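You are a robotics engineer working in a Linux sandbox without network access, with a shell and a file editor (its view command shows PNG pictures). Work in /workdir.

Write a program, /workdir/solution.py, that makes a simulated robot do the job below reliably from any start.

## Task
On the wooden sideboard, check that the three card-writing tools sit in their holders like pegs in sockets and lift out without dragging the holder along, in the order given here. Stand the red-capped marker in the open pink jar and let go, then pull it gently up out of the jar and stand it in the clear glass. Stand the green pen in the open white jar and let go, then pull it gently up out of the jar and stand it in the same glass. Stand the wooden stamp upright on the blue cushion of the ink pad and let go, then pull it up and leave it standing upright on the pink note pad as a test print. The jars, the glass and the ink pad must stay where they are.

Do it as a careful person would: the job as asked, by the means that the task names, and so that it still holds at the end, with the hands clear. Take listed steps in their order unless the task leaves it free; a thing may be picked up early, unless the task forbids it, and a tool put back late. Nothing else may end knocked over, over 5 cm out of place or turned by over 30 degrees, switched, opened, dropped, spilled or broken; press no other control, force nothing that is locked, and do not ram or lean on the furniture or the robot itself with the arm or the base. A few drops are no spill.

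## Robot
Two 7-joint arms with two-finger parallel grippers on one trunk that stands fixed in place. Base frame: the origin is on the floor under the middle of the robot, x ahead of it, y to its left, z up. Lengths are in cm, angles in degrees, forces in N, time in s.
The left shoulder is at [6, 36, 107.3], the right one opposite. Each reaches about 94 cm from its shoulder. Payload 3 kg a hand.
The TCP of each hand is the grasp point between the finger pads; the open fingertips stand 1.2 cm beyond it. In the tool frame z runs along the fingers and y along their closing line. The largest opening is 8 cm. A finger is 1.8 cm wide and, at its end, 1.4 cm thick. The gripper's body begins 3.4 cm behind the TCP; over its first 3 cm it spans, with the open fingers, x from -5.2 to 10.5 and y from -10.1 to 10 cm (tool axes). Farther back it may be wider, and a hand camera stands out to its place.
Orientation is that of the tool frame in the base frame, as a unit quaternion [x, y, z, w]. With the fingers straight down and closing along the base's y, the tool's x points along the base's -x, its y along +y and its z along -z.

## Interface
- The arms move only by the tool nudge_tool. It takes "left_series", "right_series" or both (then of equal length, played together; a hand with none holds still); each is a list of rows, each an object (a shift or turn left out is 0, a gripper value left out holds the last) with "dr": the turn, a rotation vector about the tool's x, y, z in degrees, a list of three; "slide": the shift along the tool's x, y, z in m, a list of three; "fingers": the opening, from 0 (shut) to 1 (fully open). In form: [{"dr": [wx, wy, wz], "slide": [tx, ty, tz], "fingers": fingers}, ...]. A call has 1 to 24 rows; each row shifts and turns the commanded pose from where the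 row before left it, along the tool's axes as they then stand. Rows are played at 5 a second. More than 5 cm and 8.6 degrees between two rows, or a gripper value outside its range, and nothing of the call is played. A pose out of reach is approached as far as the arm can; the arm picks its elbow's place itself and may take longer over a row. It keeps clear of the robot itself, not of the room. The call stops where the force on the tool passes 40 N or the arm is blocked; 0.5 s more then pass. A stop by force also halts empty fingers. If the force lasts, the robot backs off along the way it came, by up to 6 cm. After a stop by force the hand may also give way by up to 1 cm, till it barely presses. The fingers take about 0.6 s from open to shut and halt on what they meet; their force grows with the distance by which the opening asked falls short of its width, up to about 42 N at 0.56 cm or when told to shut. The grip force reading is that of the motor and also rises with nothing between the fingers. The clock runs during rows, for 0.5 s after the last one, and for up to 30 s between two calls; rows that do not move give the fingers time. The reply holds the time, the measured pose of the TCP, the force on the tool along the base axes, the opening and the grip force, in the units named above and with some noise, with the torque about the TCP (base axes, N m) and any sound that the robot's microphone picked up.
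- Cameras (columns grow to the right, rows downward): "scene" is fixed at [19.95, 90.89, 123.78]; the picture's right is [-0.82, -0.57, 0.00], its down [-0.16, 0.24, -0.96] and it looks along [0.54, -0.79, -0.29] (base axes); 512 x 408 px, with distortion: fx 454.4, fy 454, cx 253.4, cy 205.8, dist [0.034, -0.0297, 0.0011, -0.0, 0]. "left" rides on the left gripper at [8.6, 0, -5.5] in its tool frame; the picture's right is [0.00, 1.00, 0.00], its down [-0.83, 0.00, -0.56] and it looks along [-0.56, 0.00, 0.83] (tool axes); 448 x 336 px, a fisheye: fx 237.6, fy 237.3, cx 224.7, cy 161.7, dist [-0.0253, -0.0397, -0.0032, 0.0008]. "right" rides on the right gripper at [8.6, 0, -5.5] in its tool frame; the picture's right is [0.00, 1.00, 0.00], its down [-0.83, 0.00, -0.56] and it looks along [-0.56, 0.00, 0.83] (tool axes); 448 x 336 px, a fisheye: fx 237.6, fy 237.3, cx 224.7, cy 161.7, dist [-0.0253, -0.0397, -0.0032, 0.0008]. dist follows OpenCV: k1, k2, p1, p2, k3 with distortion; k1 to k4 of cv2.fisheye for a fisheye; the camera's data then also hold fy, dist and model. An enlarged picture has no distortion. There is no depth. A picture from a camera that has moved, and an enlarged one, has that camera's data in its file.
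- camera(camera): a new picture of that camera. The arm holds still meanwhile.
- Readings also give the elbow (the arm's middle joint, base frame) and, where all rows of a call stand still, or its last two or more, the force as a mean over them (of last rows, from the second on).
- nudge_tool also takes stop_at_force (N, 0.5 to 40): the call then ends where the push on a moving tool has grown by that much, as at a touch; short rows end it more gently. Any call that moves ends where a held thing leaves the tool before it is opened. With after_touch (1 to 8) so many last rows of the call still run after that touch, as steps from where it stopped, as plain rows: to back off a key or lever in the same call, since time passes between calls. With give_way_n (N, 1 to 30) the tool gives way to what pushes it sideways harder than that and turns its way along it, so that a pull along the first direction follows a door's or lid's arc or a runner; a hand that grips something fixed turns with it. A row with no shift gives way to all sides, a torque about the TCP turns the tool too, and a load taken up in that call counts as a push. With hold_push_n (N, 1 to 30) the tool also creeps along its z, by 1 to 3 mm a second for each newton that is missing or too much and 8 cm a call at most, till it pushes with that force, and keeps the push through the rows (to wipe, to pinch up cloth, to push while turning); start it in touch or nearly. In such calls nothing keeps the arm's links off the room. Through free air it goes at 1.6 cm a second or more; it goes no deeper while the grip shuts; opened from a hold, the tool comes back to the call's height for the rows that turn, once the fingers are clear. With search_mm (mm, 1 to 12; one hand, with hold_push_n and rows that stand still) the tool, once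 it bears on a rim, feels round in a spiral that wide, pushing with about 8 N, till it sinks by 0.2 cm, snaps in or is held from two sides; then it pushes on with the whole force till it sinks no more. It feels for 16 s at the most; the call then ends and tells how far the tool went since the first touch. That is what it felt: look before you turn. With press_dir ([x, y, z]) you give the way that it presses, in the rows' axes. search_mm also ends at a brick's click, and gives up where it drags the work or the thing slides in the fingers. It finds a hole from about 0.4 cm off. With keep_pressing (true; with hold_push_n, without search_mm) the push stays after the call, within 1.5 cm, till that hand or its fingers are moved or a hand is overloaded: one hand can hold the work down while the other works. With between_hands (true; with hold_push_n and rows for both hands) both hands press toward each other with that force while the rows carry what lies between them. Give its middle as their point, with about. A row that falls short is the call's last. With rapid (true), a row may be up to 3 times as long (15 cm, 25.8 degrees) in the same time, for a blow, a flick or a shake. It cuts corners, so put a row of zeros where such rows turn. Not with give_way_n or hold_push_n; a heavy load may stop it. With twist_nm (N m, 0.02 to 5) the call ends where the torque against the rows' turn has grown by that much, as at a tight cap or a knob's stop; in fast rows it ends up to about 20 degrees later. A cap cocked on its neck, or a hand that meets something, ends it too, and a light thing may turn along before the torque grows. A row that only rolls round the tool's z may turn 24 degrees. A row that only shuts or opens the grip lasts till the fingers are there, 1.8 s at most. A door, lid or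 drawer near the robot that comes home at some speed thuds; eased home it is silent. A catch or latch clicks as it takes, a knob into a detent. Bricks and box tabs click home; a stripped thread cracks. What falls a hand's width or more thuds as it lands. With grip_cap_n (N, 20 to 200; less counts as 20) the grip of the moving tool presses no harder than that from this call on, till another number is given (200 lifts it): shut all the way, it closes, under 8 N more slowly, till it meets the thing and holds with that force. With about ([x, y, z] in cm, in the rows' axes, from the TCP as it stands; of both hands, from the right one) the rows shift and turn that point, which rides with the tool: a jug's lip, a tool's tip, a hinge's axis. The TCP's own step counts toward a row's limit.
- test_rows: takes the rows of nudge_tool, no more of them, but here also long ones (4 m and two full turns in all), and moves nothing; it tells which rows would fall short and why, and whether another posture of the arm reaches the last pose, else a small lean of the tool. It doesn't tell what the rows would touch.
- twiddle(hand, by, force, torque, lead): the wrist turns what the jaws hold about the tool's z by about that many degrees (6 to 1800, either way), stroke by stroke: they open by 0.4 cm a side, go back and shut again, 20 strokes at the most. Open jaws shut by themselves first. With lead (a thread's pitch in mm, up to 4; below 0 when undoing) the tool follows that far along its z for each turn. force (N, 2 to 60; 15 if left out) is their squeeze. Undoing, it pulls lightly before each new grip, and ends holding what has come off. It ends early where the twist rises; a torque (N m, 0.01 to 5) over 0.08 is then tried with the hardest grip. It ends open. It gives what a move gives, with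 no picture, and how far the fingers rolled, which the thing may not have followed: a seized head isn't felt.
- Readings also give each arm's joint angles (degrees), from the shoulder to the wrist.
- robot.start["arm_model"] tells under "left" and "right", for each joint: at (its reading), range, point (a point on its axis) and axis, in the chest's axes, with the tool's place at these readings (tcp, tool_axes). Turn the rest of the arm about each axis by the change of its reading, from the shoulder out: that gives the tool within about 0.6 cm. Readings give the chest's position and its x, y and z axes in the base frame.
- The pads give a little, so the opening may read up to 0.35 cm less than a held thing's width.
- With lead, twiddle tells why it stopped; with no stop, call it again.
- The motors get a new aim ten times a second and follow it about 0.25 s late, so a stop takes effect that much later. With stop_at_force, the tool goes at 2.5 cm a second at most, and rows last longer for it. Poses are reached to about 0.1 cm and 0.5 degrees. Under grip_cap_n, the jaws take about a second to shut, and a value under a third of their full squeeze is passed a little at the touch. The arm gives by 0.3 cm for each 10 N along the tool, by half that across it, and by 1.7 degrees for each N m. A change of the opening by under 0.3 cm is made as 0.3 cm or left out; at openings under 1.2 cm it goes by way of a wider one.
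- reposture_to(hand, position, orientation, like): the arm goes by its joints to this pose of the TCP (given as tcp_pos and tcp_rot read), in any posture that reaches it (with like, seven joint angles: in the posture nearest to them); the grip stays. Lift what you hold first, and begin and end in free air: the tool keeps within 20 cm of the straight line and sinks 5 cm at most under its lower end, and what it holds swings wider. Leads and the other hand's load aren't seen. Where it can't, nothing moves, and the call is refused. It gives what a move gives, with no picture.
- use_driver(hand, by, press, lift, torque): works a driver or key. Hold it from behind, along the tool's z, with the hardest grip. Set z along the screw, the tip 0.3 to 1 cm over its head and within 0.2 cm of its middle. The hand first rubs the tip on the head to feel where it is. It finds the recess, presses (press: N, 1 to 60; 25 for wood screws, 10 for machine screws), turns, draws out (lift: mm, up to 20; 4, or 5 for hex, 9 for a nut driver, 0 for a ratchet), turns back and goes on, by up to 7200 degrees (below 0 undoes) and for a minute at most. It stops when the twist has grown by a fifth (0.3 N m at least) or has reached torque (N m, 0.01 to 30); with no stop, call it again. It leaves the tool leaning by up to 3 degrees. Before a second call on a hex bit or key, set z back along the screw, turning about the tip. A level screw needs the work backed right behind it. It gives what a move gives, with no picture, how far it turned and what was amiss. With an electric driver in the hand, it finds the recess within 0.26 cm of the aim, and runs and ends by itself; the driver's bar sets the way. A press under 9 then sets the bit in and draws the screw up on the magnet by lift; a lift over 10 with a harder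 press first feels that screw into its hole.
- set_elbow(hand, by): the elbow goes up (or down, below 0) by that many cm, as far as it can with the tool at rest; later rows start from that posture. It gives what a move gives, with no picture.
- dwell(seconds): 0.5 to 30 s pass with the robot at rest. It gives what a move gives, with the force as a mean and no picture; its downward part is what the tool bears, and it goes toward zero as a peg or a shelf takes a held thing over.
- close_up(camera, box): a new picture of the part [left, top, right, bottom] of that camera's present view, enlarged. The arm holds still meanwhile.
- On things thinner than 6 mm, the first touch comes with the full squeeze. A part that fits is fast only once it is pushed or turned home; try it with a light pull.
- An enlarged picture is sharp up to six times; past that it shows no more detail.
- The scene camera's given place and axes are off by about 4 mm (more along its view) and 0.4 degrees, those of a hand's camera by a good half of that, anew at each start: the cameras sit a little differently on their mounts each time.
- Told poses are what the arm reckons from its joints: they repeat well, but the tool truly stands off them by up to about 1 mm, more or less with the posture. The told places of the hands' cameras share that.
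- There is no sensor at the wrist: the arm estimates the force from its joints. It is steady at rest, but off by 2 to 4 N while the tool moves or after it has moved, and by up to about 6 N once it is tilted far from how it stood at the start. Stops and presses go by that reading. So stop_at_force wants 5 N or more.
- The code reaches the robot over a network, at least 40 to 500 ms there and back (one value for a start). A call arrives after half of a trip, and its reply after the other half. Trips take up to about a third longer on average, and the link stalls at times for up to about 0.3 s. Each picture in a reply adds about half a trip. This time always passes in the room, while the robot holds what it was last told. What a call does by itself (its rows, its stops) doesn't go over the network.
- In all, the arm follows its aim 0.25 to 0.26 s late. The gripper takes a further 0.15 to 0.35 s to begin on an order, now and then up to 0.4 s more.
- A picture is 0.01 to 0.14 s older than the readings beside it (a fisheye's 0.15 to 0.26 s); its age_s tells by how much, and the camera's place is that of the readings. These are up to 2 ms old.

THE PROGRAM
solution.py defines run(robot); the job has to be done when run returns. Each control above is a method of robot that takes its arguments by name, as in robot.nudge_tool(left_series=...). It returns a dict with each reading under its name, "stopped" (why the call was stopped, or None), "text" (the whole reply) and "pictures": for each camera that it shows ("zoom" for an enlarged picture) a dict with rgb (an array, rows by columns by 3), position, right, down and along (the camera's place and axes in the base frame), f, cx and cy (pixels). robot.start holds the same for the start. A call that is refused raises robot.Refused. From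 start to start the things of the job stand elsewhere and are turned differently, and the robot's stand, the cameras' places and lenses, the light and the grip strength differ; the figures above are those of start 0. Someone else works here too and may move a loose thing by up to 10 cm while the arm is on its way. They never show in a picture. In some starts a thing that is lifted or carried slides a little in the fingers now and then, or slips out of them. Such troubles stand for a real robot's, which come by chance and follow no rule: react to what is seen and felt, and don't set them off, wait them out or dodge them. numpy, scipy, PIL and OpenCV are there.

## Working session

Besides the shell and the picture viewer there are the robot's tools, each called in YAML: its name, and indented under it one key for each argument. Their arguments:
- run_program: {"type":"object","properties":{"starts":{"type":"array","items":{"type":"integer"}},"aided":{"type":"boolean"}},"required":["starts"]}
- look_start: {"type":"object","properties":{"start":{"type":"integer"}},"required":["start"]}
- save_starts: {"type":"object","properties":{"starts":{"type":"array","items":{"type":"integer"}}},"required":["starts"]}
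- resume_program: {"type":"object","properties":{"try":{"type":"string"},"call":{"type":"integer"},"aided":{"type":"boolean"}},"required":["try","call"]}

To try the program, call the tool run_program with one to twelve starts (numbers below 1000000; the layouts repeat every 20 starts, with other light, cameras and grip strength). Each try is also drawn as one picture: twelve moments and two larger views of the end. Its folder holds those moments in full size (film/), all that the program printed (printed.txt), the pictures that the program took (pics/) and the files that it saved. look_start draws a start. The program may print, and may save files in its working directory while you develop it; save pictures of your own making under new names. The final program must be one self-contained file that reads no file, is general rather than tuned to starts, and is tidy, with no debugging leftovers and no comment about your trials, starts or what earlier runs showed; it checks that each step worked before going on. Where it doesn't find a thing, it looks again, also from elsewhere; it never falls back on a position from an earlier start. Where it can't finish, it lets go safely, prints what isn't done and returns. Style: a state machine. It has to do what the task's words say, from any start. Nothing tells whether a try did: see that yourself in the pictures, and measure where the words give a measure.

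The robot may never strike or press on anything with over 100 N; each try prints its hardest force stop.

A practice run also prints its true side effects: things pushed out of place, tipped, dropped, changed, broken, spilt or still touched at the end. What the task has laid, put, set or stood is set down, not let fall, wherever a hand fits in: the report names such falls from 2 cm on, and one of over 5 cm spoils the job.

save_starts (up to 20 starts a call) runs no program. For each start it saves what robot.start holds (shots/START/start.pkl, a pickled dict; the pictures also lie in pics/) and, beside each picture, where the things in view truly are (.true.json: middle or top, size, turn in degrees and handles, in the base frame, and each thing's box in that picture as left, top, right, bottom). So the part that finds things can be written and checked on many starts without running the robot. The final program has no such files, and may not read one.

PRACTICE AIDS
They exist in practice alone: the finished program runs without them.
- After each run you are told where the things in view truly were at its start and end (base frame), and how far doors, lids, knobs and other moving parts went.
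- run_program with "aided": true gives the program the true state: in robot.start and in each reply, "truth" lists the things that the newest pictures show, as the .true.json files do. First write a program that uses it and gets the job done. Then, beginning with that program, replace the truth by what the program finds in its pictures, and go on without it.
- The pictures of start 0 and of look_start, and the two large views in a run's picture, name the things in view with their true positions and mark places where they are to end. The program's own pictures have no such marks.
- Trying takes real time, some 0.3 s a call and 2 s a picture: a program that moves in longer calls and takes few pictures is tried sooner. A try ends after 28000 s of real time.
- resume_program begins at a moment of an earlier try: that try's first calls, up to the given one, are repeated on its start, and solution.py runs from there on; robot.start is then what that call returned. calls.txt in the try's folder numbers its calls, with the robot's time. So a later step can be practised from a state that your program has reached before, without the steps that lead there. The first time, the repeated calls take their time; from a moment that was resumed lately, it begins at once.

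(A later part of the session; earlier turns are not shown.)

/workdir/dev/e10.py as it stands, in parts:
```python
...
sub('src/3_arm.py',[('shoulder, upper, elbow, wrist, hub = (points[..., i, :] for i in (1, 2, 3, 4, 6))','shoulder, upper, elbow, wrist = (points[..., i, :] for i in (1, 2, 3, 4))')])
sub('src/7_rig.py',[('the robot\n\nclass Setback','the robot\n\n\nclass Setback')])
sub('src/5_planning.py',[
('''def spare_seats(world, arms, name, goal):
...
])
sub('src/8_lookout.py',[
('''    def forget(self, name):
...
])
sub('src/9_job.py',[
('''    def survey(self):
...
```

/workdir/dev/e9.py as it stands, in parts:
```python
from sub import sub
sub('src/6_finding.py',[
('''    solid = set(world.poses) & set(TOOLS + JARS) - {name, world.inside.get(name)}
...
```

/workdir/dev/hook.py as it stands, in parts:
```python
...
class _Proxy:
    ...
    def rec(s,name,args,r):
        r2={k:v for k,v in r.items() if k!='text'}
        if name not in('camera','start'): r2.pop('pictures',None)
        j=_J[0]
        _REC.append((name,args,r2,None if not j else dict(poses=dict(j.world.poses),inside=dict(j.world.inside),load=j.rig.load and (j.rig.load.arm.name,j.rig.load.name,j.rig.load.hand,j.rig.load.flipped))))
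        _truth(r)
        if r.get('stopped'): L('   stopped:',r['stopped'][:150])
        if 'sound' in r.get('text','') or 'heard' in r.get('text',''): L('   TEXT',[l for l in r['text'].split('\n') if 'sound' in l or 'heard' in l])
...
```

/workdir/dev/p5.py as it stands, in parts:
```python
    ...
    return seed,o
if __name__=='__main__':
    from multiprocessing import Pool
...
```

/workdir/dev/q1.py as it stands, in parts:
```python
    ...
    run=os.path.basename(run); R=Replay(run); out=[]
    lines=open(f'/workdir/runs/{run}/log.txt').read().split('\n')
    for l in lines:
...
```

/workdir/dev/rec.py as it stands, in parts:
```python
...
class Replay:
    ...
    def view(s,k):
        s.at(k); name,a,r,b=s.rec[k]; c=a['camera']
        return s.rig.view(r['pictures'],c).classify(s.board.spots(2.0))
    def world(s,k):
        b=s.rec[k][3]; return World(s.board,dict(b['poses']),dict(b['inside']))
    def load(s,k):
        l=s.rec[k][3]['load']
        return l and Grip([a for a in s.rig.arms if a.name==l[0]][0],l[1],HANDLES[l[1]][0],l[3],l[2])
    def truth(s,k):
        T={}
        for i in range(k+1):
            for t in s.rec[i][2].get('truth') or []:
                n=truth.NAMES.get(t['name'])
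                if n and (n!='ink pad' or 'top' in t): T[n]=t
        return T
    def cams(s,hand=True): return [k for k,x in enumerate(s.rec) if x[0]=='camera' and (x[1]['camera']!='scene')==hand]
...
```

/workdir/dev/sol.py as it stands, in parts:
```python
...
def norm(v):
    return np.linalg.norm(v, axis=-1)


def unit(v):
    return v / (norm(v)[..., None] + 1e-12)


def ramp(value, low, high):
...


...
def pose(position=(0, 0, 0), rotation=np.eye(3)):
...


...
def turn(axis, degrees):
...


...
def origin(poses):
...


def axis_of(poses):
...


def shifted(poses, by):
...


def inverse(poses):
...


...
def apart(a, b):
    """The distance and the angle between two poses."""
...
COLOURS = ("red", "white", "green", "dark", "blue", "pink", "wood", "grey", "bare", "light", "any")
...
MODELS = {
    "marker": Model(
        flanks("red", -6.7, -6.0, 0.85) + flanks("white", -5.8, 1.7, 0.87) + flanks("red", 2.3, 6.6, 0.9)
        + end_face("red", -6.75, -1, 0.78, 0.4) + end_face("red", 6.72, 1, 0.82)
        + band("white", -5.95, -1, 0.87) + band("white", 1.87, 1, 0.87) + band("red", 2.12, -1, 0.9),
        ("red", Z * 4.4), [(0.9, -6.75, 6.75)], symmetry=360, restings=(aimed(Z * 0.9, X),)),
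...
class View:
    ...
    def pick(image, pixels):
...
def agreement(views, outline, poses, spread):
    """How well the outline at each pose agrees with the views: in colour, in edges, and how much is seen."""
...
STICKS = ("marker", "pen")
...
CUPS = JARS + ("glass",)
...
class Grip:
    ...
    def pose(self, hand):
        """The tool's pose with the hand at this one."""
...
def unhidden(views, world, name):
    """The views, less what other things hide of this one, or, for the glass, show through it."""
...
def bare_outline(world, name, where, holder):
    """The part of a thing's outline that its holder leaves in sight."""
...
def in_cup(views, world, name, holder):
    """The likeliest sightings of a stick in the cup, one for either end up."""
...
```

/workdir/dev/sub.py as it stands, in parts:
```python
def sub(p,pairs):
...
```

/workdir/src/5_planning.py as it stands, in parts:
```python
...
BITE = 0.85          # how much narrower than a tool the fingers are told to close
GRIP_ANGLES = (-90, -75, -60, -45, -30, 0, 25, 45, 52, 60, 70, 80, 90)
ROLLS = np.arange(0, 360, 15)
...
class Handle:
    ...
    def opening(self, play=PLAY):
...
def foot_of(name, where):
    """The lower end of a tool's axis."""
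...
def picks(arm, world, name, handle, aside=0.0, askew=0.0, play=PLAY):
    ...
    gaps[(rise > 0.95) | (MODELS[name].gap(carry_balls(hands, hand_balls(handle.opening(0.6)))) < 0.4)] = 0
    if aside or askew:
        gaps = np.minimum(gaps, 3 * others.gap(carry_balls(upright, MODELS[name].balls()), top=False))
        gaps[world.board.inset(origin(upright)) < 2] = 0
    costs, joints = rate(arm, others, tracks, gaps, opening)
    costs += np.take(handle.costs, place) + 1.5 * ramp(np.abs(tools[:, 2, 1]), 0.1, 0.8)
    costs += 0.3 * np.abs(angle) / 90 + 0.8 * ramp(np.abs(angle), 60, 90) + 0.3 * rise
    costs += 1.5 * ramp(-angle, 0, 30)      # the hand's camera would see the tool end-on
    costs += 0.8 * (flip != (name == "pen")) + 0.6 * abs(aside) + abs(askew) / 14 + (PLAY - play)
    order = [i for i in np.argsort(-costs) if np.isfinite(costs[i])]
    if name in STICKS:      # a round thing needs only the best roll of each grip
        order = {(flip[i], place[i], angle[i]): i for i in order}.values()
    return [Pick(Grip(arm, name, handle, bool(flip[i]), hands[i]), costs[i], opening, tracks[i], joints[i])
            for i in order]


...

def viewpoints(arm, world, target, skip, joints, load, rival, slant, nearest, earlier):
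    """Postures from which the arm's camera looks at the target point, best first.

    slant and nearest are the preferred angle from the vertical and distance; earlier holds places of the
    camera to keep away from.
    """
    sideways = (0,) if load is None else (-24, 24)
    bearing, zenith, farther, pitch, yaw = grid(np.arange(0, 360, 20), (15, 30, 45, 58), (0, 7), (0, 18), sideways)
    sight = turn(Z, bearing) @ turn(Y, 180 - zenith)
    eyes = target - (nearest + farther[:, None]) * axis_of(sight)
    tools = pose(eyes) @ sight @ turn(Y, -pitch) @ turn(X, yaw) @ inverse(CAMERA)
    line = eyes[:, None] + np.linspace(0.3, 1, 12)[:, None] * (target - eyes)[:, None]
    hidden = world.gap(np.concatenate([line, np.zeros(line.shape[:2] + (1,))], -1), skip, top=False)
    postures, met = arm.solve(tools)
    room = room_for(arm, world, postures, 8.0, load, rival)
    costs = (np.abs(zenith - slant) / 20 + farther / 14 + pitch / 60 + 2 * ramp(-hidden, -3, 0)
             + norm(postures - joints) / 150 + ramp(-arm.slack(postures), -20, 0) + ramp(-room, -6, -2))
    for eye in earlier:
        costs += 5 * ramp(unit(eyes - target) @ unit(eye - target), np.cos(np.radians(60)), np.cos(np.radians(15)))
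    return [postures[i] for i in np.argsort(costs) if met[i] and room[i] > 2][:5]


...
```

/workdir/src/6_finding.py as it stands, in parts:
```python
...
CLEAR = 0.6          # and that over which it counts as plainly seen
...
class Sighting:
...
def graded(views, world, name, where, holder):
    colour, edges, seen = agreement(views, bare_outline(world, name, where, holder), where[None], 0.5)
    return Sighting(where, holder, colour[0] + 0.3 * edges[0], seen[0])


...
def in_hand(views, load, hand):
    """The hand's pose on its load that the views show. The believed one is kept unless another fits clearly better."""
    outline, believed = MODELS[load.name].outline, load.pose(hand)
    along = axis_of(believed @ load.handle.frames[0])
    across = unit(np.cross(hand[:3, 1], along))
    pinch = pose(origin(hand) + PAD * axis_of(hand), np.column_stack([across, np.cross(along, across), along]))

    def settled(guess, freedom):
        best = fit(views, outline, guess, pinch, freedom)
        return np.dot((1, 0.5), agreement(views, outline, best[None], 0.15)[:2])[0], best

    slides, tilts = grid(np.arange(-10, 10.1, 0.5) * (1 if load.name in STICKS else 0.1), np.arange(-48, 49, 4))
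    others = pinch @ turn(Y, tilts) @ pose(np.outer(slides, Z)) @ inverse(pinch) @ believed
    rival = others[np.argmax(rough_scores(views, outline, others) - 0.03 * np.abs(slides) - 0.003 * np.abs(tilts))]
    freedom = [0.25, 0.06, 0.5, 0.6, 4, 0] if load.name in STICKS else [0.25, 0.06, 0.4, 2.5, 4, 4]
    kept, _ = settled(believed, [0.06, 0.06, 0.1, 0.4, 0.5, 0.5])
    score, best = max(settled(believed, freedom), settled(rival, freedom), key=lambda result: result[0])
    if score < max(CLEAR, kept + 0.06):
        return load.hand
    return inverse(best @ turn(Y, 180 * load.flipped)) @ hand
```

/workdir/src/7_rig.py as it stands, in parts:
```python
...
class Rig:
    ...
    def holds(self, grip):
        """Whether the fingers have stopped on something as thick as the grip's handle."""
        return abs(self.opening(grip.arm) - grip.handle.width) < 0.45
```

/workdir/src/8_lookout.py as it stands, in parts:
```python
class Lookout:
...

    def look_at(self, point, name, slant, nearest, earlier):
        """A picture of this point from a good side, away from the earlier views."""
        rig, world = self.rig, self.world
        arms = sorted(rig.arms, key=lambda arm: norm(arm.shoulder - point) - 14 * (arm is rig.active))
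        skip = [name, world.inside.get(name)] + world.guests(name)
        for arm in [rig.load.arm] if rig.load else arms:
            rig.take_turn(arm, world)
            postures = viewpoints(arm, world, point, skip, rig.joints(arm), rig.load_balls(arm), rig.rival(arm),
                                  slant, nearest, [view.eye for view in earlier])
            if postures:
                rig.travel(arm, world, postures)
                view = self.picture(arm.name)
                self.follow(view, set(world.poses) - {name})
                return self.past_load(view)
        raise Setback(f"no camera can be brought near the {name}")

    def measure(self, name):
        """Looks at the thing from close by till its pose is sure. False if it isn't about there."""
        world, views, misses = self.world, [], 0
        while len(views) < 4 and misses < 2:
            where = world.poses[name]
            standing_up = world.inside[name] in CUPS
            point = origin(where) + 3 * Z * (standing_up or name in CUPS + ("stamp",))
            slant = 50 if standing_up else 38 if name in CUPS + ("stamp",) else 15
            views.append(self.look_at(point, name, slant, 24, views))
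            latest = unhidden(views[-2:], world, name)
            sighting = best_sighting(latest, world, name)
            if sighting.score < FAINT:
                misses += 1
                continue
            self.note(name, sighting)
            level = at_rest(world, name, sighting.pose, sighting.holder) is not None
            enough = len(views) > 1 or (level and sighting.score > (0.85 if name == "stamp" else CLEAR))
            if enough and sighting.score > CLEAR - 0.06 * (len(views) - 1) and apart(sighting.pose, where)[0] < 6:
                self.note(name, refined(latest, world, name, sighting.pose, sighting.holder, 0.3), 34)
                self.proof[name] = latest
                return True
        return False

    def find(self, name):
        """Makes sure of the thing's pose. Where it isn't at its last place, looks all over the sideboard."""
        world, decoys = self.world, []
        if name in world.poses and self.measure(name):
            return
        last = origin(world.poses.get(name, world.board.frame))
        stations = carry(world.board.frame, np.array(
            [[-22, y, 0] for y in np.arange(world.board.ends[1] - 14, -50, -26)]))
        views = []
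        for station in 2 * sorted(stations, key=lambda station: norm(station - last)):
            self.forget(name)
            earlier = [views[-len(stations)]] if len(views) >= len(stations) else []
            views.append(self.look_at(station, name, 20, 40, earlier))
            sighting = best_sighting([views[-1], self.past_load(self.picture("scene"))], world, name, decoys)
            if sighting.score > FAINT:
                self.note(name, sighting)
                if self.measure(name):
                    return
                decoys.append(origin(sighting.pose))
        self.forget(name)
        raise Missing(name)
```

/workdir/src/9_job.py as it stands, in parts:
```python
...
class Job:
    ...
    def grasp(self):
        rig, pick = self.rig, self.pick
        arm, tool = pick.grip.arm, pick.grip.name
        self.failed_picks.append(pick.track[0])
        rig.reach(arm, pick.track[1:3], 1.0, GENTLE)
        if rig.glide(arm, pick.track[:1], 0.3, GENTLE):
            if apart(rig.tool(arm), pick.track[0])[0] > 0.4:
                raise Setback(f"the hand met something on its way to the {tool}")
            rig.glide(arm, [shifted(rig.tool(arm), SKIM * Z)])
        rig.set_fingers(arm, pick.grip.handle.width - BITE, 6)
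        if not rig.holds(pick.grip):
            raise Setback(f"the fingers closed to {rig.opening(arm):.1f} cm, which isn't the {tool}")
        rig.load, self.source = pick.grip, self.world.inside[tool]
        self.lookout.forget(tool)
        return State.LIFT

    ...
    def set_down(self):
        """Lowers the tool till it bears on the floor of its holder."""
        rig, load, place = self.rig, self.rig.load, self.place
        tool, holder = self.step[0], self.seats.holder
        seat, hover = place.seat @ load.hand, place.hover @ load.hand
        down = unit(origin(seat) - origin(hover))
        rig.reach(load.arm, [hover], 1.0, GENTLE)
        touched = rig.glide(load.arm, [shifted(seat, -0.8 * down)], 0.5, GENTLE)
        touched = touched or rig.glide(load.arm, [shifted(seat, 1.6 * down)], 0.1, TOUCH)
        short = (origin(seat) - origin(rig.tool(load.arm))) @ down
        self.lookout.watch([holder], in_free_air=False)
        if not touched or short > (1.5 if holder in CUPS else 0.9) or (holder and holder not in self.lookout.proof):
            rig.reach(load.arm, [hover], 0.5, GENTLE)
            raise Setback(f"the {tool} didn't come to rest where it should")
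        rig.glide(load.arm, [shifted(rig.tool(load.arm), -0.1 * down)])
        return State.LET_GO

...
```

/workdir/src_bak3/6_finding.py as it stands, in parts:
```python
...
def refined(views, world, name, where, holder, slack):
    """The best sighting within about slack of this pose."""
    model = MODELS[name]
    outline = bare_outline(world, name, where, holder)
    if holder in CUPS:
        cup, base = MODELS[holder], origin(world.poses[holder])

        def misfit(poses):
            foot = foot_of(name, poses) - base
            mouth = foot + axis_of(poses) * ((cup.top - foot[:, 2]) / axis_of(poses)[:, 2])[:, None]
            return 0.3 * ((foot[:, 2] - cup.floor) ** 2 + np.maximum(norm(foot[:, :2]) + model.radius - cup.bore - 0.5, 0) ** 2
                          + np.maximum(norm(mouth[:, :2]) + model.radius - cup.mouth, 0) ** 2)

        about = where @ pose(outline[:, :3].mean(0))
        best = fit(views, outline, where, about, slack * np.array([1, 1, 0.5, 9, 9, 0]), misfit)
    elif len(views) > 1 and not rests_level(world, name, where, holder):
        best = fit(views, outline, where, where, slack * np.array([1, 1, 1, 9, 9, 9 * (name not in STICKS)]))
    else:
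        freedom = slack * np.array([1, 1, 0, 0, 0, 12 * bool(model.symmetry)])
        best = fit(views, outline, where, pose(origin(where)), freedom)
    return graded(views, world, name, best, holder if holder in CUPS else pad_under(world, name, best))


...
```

View /workdir/dev/t.png

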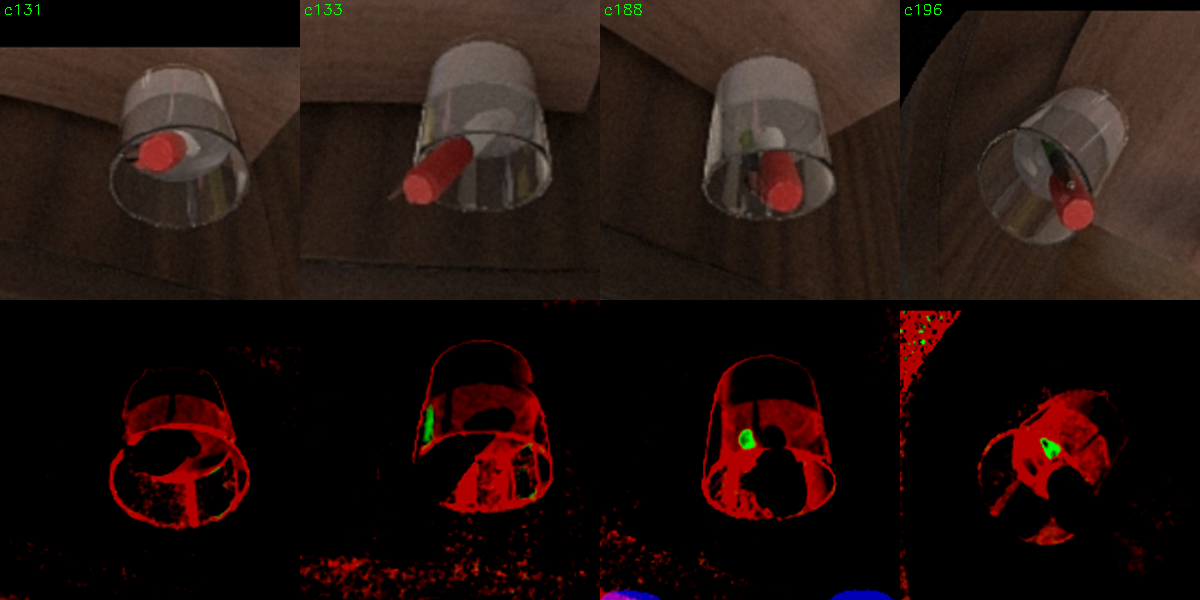

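```bash
cd /workdir/dev; cat > q8.py <<'EOF'
from rec import *
import os,re
def key(views,w,n,s):
    o=bare_outline(w,n,s.pose,s.holder); o=o[o[:,12]==COLOURS.index(MODELS[n].key[0])]
    return agreement(views,o,s.pose[None],0.5)[0][0] if len(o) else 0
def one(run):
    R=Replay(run); out=[]
    L=open(f'/workdir/runs/{run}/log.txt').read()
    for m in re.finditer(r"c(\d+)\s+CHECK \('(marker|pen)', '([\w ]+)'\)",L):
        k,n,h=int(m.group(1)),m.group(2),m.group(3); ks=[i for i in R.cams() if i>k][:2]
        w=R.world(ks[0]); vs=unhidden([R.view(i) for i in ks],w,n); c=np.array(R.truth(ks[0])[n]['centre'])
        for cup in CUPS:
            f=in_cup(vs,w,n,cup)
            if f:
                s=max(f,key=lambda s:s.score); ok=norm(origin(s.pose)-c)<1.2
                e=[np.degrees(np.arccos(abs(unit(v.eye-c)@axis_of(s.pose)))) for v in vs]
                out.append((n,cup,ok,s.score,key(vs,w,n,s),max(e),run,ks))
    return out
if __name__=='__main__':
    from multiprocessing import Pool
    cv2.setNumThreads(1)
    runs=[os.path.basename(d) for d in sorted(glob.glob('/workdir/runs/01[356]_*'))]
    A=sum(Pool(2).map(one,runs),[]); pickle.dump(A,open('q8.pkl','wb'))
    for n in STICKS:
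        for ok in (True,False):
            a=[x for x in A if x[0]==n and x[2]==ok]; v=np.array([x[3:6] for x in a])
            print(n,ok,len(a),'score',np.percentile(v[:,0],[0,5,50,95,100]).round(2),'key',np.percentile(v[:,1],[0,5,50,95,100]).round(2))
            for x in sorted(a,key=lambda x:x[4] if ok else -x[3])[:4]: print('    ',x[1],np.round(x[3:6],2),x[6],x[7])
EOF
export OMP_NUM_THREADS=1; time python3 q8.py
```

```text
marker True 72 score [0.64 0.9  1.09 1.19 1.2 ] key [0.65 0.7  1.   1.   1.  ]
     glass [ 0.9   0.65 40.32] 015_start62 [66, 68]
     glass [ 0.84  0.66 40.25] 015_start71 [68, 70]
     glass [ 0.96  0.68 41.56] 013_start22 [68, 70]
     glass [ 0.93  0.7  50.38] 016_start81 [66, 68]
marker False 133 score [0.17 0.21 0.31 0.57 0.77] key [-0.04 -0.    0.    0.03  0.21]
     glass [ 0.77  0.   54.27] 015_start65 [35, 37]
     white jar [ 0.7  0.  56.9] 015_start70 [36, 38]
     glass [ 0.64  0.   35.35] 015_start61 [35, 38]
     glass [ 0.64  0.   44.93] 016_start77 [38, 41]
pen True 69 score [0.31 0.8  1.1  1.21 1.23] key [0.11 0.57 0.93 1.   1.  ]
     glass [ 0.31  0.11 36.15] 015_start61 [138, 140]
     white jar [ 0.82  0.43 36.43] 016_start73 [100, 102]
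     glass [ 0.72  0.53 65.44] 013_start12 [146, 148]
     glass [ 0.74  0.56 61.15] 015_start67 [156, 159]
pen False 128 score [0.11 0.18 0.33 0.54 0.67] key [-0.05 -0.01  0.    0.    0.03]
     pink jar [ 0.67  0.   58.44] 016_start80 [100, 103]
     pink jar [ 0.62  0.   68.22] 016_start73 [100, 102]
     white jar [ 0.59  0.   80.14] 015_start69 [127, 130]
     pink jar [5.500e-01 1.000e-02 7.538e+01] 015_start70 [104, 107]
real	0m57.500s
user	1m40.448s
sys	0m2.398s
```

```bash
cd /workdir; grep -h "in hand" runs/01[356]_*/log.txt | wc -l; grep "in hand.*NEW" runs/01[356]_*/log.txt | sed 's/runs.//; s/.log.txt: *[0-9.]*//; s/in hand//; s/ yaw//g; s/ dya[w -]*//g; s/err//g; s/  */ /g' | cut -c1-110 | awk '{print}' | grep "w 2\.[0-9]" ; echo; grep "in hand.*kept" runs/01[356]_*/log.txt | python3 -c "
import sys,re,numpy as np
E=[]
for l in sys.stdin:
    m=re.search(r'err \[([^\]]*)\]',l)
    if m: E.append(np.linalg.norm([float(x) for x in m.group(1).split()]))
print(len(E),np.percentile(E,[50,90,99,100]))"; grep "in hand.*NEW" runs/01[356]_*/log.txt | grep -v "w 2\.[0-9]" | python3 -c "
import sys,re,numpy as np
E=[]
for l in sys.stdin:
    m=re.findall(r'err \[([^\]]*)\]',l)
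    if len(m)==2: E.append([np.linalg.norm([float(x) for x in y.split()]) for y in m])
print(len(E),np.round(E,1).tolist())"
```

```text
447
013_start10 c172 w 2.81 s5.7 b0 [ 0.2 -0.1 -0. ]| NEW s5.6 b-9 [-0. 0.2 0. ]
013_start10 c198 w 2.76 s5.7 b25 [-0.2 -0.2 -0.2]| NEW s5.3 b30 [-0. -0.3 0.2]
013_start12 c162 w 2.77 s5.7 b25 [0.3 0.2 0. ]0 | NEW s5.8 b23 [ 0.1 0.1 -0.1]
013_start13 c176 w 2.78 s5.7 b0 [-0.3 0.1 -0.1]| NEW s5.3 b-7 [ 0.2 -0.2 0.2]
013_start16 c152 w 2.74 s5.7 b25 [-0.2 0.1 0.1]| NEW s5.7 b31 [ 0.1 -0.2 0. ]
013_start17 c177 w 2.78 s5.8 b45 [0.3 0.6 0.1]4 | NEW s6.1 b44 [ 0. -0.1 -0.2]
013_start17 c182 w 2.75 s6.1 b44 [ 0.2 0.1 -0.3]| NEW s5.8 b47 [ 0. 0. -0.]0
013_start19 c145 w 2.76 s5.7 b25 [-0.2 -0.1 -0. ]| NEW s5.6 b28 [ 0.2 -0. 0. ]
013_start22 c174 w 2.81 s5.8 b45 [0.2 0.1 0. ]0 | NEW s5.7 b47 [-0. 0.2 0.1]
013_start24 c180 w 2.77 s5.7 b25 [-0. 0.1 0. ]| NEW s5.5 b27 [-0.2 -0.1 0.3]
013_start5 c148 w 2.78 s5.7 b25 [-0.2 0.1 -0. ]| NEW s5.9 b27 [ 0.2 -0.1 -0.2]
015_start60 c197 w 2.77 s5.7 b25 [ 0.2 -0.2 0. ]| NEW s5.6 b24 [0.1 0.1 0.1]0
015_start61 c158 w 2.74 s5.7 b0 [0.2 0.1 0. ]0 | NEW s5.7 b-8 [ 0.5 -0.1 -0. ]
015_start61 c184 w 2.44 s5.7 b0 [ 0.1 -0.2 2.2]| NEW s7.8 b3 [-0.1 -0. 0.1]
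015_start61 c189 w 2.44 s7.8 b3 [-0.1 0.2 0.1]| NEW s7.8 b-1 [-0.5 -0. 0.1]
015_start62 c148 w 2.75 s5.7 b25 [ 0.1 -0.1 0.1]| NEW s5.9 b25 [-0.3 -0.1 -0.1]
015_start62 c178 w 2.79 s5.7 b25 [ 0.2 -0.2 -0. ]| NEW s5.7 b27 [ 0. -0.1 0. ]
015_start63 c179 w 2.81 s5.7 b25 [ 0. -0. -0.1]| NEW s5.5 b31 [0.2 0. 0.1]2
015_start64 c178 w 2.79 s5.7 b25 [0.1 0.2 0.1]1 | NEW s5.3 b27 [-0.4 -0.1 0.5]
015_start64 c183 w 2.77 s5.3 b27 [0.3 0.2 0.4]0 | NEW s5.8 b17 [-0.1 0.1 -0.1]
015_start65 c162 w 2.76 s5.7 b25 [-0.2 0.1 -0. ]| NEW s5.3 b31 [-0.5 0.2 0.4]
015_start65 c167 w 2.76 s5.3 b31 [-0.5 -0.2 0.4]| NEW s5.4 b25 [-0.4 -0.3 0.4]
015_start65 c188 w 2.78 s5.7 b25 [-0.1 0. -0.1]| NEW s5.5 b26 [-0.1 0.2 0.2]
015_start65 c193 w 2.78 s5.5 b26 [-0.3 0.1 0.1]| NEW s5.3 b33 [-0.2 0.1 0.3]
015_start66 c173 w 2.79 s5.8 b52 [ 0. -0.1 0.1]| NEW s5.9 b57 [ 0.2 -0.1 0. ]
015_start66 c178 w 2.79 s5.9 b57 [ 0.2 -0.3 0.1]| NEW s5.9 b52 [-0.1 0.2 0. ]
015_start67 c177 w 2.78 s5.7 b25 [ 0. -0.1 0. ]| NEW s6.0 b22 [-0.1 0.2 -0.3]
015_start67 c207 w 2.82 s5.7 b25 [ 0.1 -0.1 -0.1]| NEW s5.5 b29 [ 0.1 -0. 0.2]
015_start68 c149 w 2.75 s5.7 b25 [-0.4 -0.1 -0. ]| NEW s5.8 b23 [-0. -0.1 -0.1]
015_start69 c145 w 2.78 s5.7 b25 [-0.1 0.1 0. ]| NEW s5.8 b29 [ 0.2 0. -0.1]
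015_start69 c175 w 2.81 s5.7 b25 [ 0. 0. -0.]| NEW s5.9 b25 [ 0.2 -0. -0.2]
015_start70 c183 w 2.74 s5.7 b25 [-0.1 -0.1 0.1]| NEW s5.9 b26 [-0.4 -0.4 -0.1]
015_start71 c145 w 2.81 s5.7 b0 [ 0.1 0.2 -0.1]| NEW s5.1 b-3 [-0.2 -0.2 0.5]
015_start71 c151 w 2.77 s5.1 b-3 [ 0.3 -0.1 0.5]| NEW s5.3 b-6 [-0. 0.1 0.3]
015_start71 c174 w 2.74 s5.7 b0 [-0.5 -0.1 0.1]| NEW s5.3 b1 [-0.1 -0. 0.5]
016_start72 c150 w 2.78 s5.7 b25 [ 0.1 -0. -0.1]| NEW s5.2 b21 [ 0.3 -0.2 0.4]
016_start72 c155 w 2.78 s5.2 b21 [-0. 0.4 0.4]| NEW s5.6 b28 [-0. 0. 0.1]
016_start72 c176 w 2.78 s5.7 b25 [-0.3 -0. 0. ]| NEW s5.7 b26 [ 0.1 -0.1 0. ]
016_start72 c181 w 2.78 s5.7 b26 [-0.1 -0.2 -0. ]| NEW s5.8 b22 [-0. -0.3 -0.1]
016_start73 c241 w 2.81 s5.7 b0 [ 0.1 0. -0.1]| NEW s5.5 b-4 [-0.2 -0.1 0.1]
016_start74 c143 w 2.54 s5.7 b25 [-0.1 -0.1 2.3]| NEW s8.0 b25 [-0.1 -0.1 0. ]
016_start74 c148 w 2.54 s8.0 b25 [-0.1 0. -0. ]| NEW s8.3 b24 [ 0. -0.2 -0.4]
016_start74 c169 w 2.81 s5.7 b25 [ 0. 0. -0.1]| NEW s6.0 b21 [ 0.2 -0. -0.3]
016_start74 c174 w 2.81 s6.0 b21 [ 0.3 0. -0.3]| NEW s5.8 b25 [ 0.2 0.1 -0.1]
016_start75 c181 w 2.41 s5.7 b25 [-0. -0. 2.5]| NEW s8.3 b28 [-0. -0.3 -0.1]
016_start75 c208 w 2.77 s5.7 b25 [ 0.2 -0.4 0. ]| NEW s5.6 b28 [-0.1 -0.1 0.2]
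016_start77 c150 w 2.76 s5.8 b45 [-0.2 -0.2 0. ]| NEW s5.7 b39 [-0. 0. 0.1]
016_start77 c155 w 2.76 s5.7 b39 [-0. -0. 0.2]| NEW s5.9 b43 [0.1 0. 0. ]4
016_start77 c177 w 2.81 s5.8 b45 [ 0.1 -0.1 -0. ]| NEW s5.7 b44 [ 0.1 -0. 0. ]
016_start78 c182 w 2.81 s5.7 b25 [ 0.3 -0. -0. ]| NEW s5.6 b34 [ 0.1 -0.1 0.1]
016_start78 c187 w 2.78 s5.6 b34 [0.1 0.1 0.2]0 | NEW s5.5 b25 [0.1 0.2 0.3]0
016_start79 c148 w 2.76 s5.7 b25 [0.4 0.1 0. ]0 | NEW s5.8 b29 [ 0. -0. -0.1]
016_start79 c153 w 2.76 s5.8 b29 [ 0.1 0. -0.1]| NEW s5.5 b35 [ 0.1 -0.1 0.1]
016_start79 c174 w 2.83 s5.7 b25 [ 0.3 -0.2 0. ]| NEW s5.7 b34 [ 0.2 -0.1 0.1]
016_start80 c149 w 2.79 s5.7 b25 [ 0. -0.2 -0. ]| NEW s5.7 b23 [ 0.1 -0.3 -0. ]
016_start80 c164 w 2.05 s1.1 b32 [-0.2 -0.1 0. ]| NEW s0.9 b-38 [ 0.1 -0.4 0.1]
016_start80 c167 w 2.05 s0.9 b-38 [-0.4 -0.2 0.1]| NEW s0.7 b-83 [-0.4 -0.4 0.3]
016_start80 c192 w 2.77 s5.9 b-90 [-0.3 -0.3 -0.1]| NEW s6.2 b-70 [ 0.1 -0.1 -1. ]
016_start80 c197 w 2.77 s6.2 b-70 [ 1.1 -0.3 -0.1]| NEW s6.1 b-93 [0.1 0. 0.1]5
016_start80 c202 w 2.77 s6.1 b-93 [ 0. -0.2 0.1]| NEW s5.4 b-69 [-0.5 -0.6 -0.6]
016_start80 c207 w 2.77 s5.4 b-69 [ 0.6 -0.1 0.7]| NEW s6.0 b-89 [ 0. -0. 0.2]
016_start80 c241 w 2.75 s5.7 b0 [-0.2 -0.2 0. ]| NEW s5.5 b-1 [0. 0.1 0.2]3
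016_start81 c142 w 2.8 s5.7 b0 [-0.1 0.2 0. ]| NEW s5.1 b-4 [0.2 0.1 0.6]
016_start81 c147 w 2.8 s5.1 b-4 [-0.1 0.1 0.7]| NEW s6.0 b-4 [-0.1 -0. -0.2]
016_start81 c172 w 2.83 s5.7 b0 [-0.3 -0.2 -0. ]| NEW s5.5 b2 [-0.2 0. 0.2]
016_start85 c178 w 2.82 s5.7 b25 [-0.1 -0. -0. ]| NEW s5.0 b19 [0.3 0.1 0.7]
016_start86 c173 w 2.83 s5.8 b52 [ 0. -0. -0.1]| NEW s5.8 b55 [-0.1 0.1 -0.1]

329 [0.2236068  0.42658923 0.78017021 0.86023253]
51 [[0.2, 0.8], [0.5, 0.4], [0.1, 0.3], [0.3, 0.5], [0.1, 0.1], [0.4, 0.1], [0.1, 0.5], [0.6, 0.2], [0.5, 0.2], [0.1, 0.4], [0.2, 0.2], [0.2, 0.6], [0.6, 0.6], [0.3, 0.1], [0.3, 0.4], [0.4, 0.3], [0.2, 0.4], [0.1, 0.5], [0.1, 0.6], [0.8, 1.4], [0.4, 0.6], [0.4, 0.2], [0.1, 0.2], [0.1, 0.6], [0.5, 0.5], [0.6, 0.6], [0.2, 0.4], [7.5, 0.4], [0.3, 0.3], [0.3, 0.5], [0.2, 0.4], [0.3, 0.3], [0.6, 0.3], [0.2, 0.5], [0.2, 0.2], [0.4, 0.8], [0.5, 0.2], [0.3, 0.4], [0.1, 0.5], [0.3, 0.4], [0.5, 0.9], [2.6, 0.3], [0.8, 0.2], [0.3, 0.3], [0.3, 0.7], [0.5, 0.3], [0.6, 0.1], [0.3, 0.7], [0.2, 0.7], [0.6, 0.1], [0.5, 0.2]]
```

```bash
cd /workdir/dev; cat > e11.py <<'EOF'
from sub import sub
sub('src/5_planning.py',[
('GRIP_ANGLES = (-90, -75, -60, -45, -30, 0, 25,','GRIP_ANGLES = (-90, -75, -60, -45, -30, 0, 12, 25,'),
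('''    costs += 0.8 * (flip''','''    if name == "stamp" and slope > 0.9:     # hanging straight from the fingers, it would land on its foot
        costs += 2.0 * ramp(np.abs(angle), 0, 50)
    costs += 0.8 * (flip'''),
])
sub('src/6_finding.py',[
('''    colour, edges, seen = agreement(views, bare_outline(world, name, where, holder), where[None], 0.5)
    return Sighting(where, holder, colour[0] + 0.3 * edges[0], seen[0])
''','''    outline = bare_outline(world, name, where, holder)
    colour, edges, seen = agreement(views, outline, where[None], 0.5)
    score = colour[0] + 0.3 * edges[0]
    if holder in CUPS:      # a cup's own lines can pass for a stick, but not for its key colour
        key = outline[outline[:, 12] == COLOURS.index(MODELS[name].key[0])]
        score = min(score, 0.25 + 1.5 * agreement(views, key, where[None], 0.5)[0][0]) if len(key) else 0.0
    return Sighting(where, holder, score, seen[0])
'''),
('''    if score < max(CLEAR, kept + 0.06):
        return load.hand
    return inverse(best @ turn(Y, 180 * load.flipped)) @ hand
''','''    seen = inverse(best @ turn(Y, 180 * load.flipped)) @ hand
    distance, angle = apart(seen, load.hand)
    too_slight_to_tell = load.name == "stamp" and distance < 1.0 and angle < 12
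    return load.hand if too_slight_to_tell or score < max(CLEAR, kept + 0.06) else seen
'''),
])
sub('src/7_rig.py',[
('''        """Whether the fingers have stopped on something as thick as the grip's handle."""
        return abs(self.opening(grip.arm) - grip.handle.width) < 0.45
''','''        """Whether something keeps the fingers from closing as far as they were told for this grip."""
        return self.opening(grip.arm) > grip.handle.width - BITE + 0.2
'''),
])
sub('src/8_lookout.py',[
('''        """A picture of this point from a good side, away from the earlier views."""''','''        """A picture of this point from a good side, away from the earlier places of the camera."""'''),
('''slant, nearest, [view.eye for view in earlier])''','''slant, nearest, earlier)'''),
('misses < 2','misses < 3'),
('''            views.append(self.look_at(point, name, slant, 24, views))
''','''            end_on = [2 * point - foot_of(name, shifted(where, 3 * Z))] if standing_up else []
            views.append(self.look_at(point, name, slant, 24, [view.eye for view in views] + end_on))
'''),
('earlier = [views[-len(stations)]] if','earlier = [views[-len(stations)].eye] if'),
])
sub('src/9_job.py',[
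('''        if not rig.holds(pick.grip):
''','''        if abs(rig.opening(arm) - pick.grip.handle.width) > 0.45:
'''),
('short > (1.5 if holder in CUPS else 0.9) or','short > 1.5 or'),
])
sub('src/8_lookout.py',[('[2 * point - foot_of(name, shifted(where, 3 * Z))]','[point + origin(where) - foot_of(name, where)]'),
('away from the earlier places of the camera."""','not from the directions of the places to shun."""'),
('def look_at(self, point, name, slant, nearest, earlier):','def look_at(self, point, name, slant, nearest, shun):'),
('slant, nearest, earlier)','slant, nearest, shun)')])
sub('src/5_planning.py',[('slant, nearest, earlier):','slant, nearest, shun):'),
('''distance; earlier holds places of the
    camera to keep away from.''','''distance; shun holds places from whose
    directions not to look.'''),
('for eye in earlier:','for eye in shun:')])
EOF
python3 e11.py; cd ..; dev/mk.sh; python3 dev/lint.py | grep -v 'unused def'; awk 'length>120{print FILENAME": "FNR": "length}' src/*.py; cd dev; export OMP_NUM_THREADS=1; python3 p1.py 0 20 | awk -F'|' '{print $1,$6,$7}' | sed 's/ w[0-9.]* s[0-9.]*//g; s/ [0-9]*s / /g; s/ [0-9]*s$//' | paste - - 
```

```text
1958 solution.py
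 0  r b0 0.0+0.0  r b0 0.0+0.0	 1  l b0 0.0+0.0  l b0 0.0+0.0
 2  l b25 1.2+0.1  l b25 1.4+0.0	 3  l b25 1.2+0.0  l b25 1.2+0.0
 4  r b25 1.2+0.0  r b25 1.2+0.0	 5  l b12 0.6+0.0  l b12 0.6+0.0
 6  r b45 2.2+0.5  r b45 2.5+0.0	 7  r b12 0.6+0.0  l b12 0.6+0.0
 8  r b0 0.0+0.1  l b12 0.6+0.0	 9  l b12 0.6+0.0  l b12 0.6+0.0
10  l b0 0.0+0.0  l b12 0.6+0.3	11  l b0 0.0+0.0  l b0 0.0+0.0
12  l b25 1.2+0.0  l b25 1.2+0.0	13  r b0 0.0+0.0  r b0 0.0+0.0
14  r b0 0.0+0.7  r b12 0.6+0.0	15  l b12 0.6+0.0  l b12 0.6+0.0
16  r b0 0.0+0.0  r b0 0.0+0.0	17  r b25 1.2+0.0  r b25 1.2+0.0
18  r b12 0.6+0.0  r b12 0.6+0.0	19  r b0 0.0+0.0  r b0 0.0+0.0
```

```bash
cd /workdir/dev; cat > q9.py <<'EOF'
import pickle,glob,sys
for d in sorted(glob.glob('/workdir/runs/%s_*/rec.pkl'%sys.argv[1])):
    r=pickle.load(open(d,'rb')); T={}
    for x in r:
        for t in x[2].get('truth') or []: T[t['name']]=t
    o=[(n[:3],T[n].get('foot_top_z'),T[n].get('tilt')) for n in ('marker pen','pen')]
    if max(o[0][1][0],o[1][1][0])>83.1: print(d.split('/')[3],o)
EOF
python3 q9.py '01[356]'; grep -A6 "SET_DOWN ('pen', 'glass')" ../runs/016_start{77,79,86}/log.txt | grep seated | cut -c1-170;  grep -A6 "SET_DOWN ('marker', 'glass')" ../runs/016_start80/log.txt | grep seated| cut -c1-170
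```

```text
016_start77 [('mar', [82.8, 95.5], 71), ('pen', [83.2, 97.4], 90)]
016_start86 [('mar', [82.8, 95.5], 70), ('pen', [83.2, 97.4], 87)]
../runs/016_start77/log.txt- 304.8 c128    seated err [ 0.  -0.1 -0.3] yaw 146/148 slope -88/90 vs seat [-0.   0.1 -0.2] [83.3, 97.5]
../runs/016_start79/log.txt- 247.0 c125    seated err [-0.1  0.2 -0.2] yaw 31/-20 slope 88/88 vs seat [ 0.1 -0.1 -0.1] [83.3, 97.5]
../runs/016_start86/log.txt- 303.1 c126    seated err [ 0.1 -0.1 -0.4] yaw -145/-157 slope -88/88 vs seat [ 0.1 -0.1 -0.3] [83.3, 97.5]
 128.7 c61     seated err [ 0.2 -0.1  0.2] yaw -179/-177 slope 77/88 vs seat [-0.1  0.   0.4] [83.1, 96.8]
```

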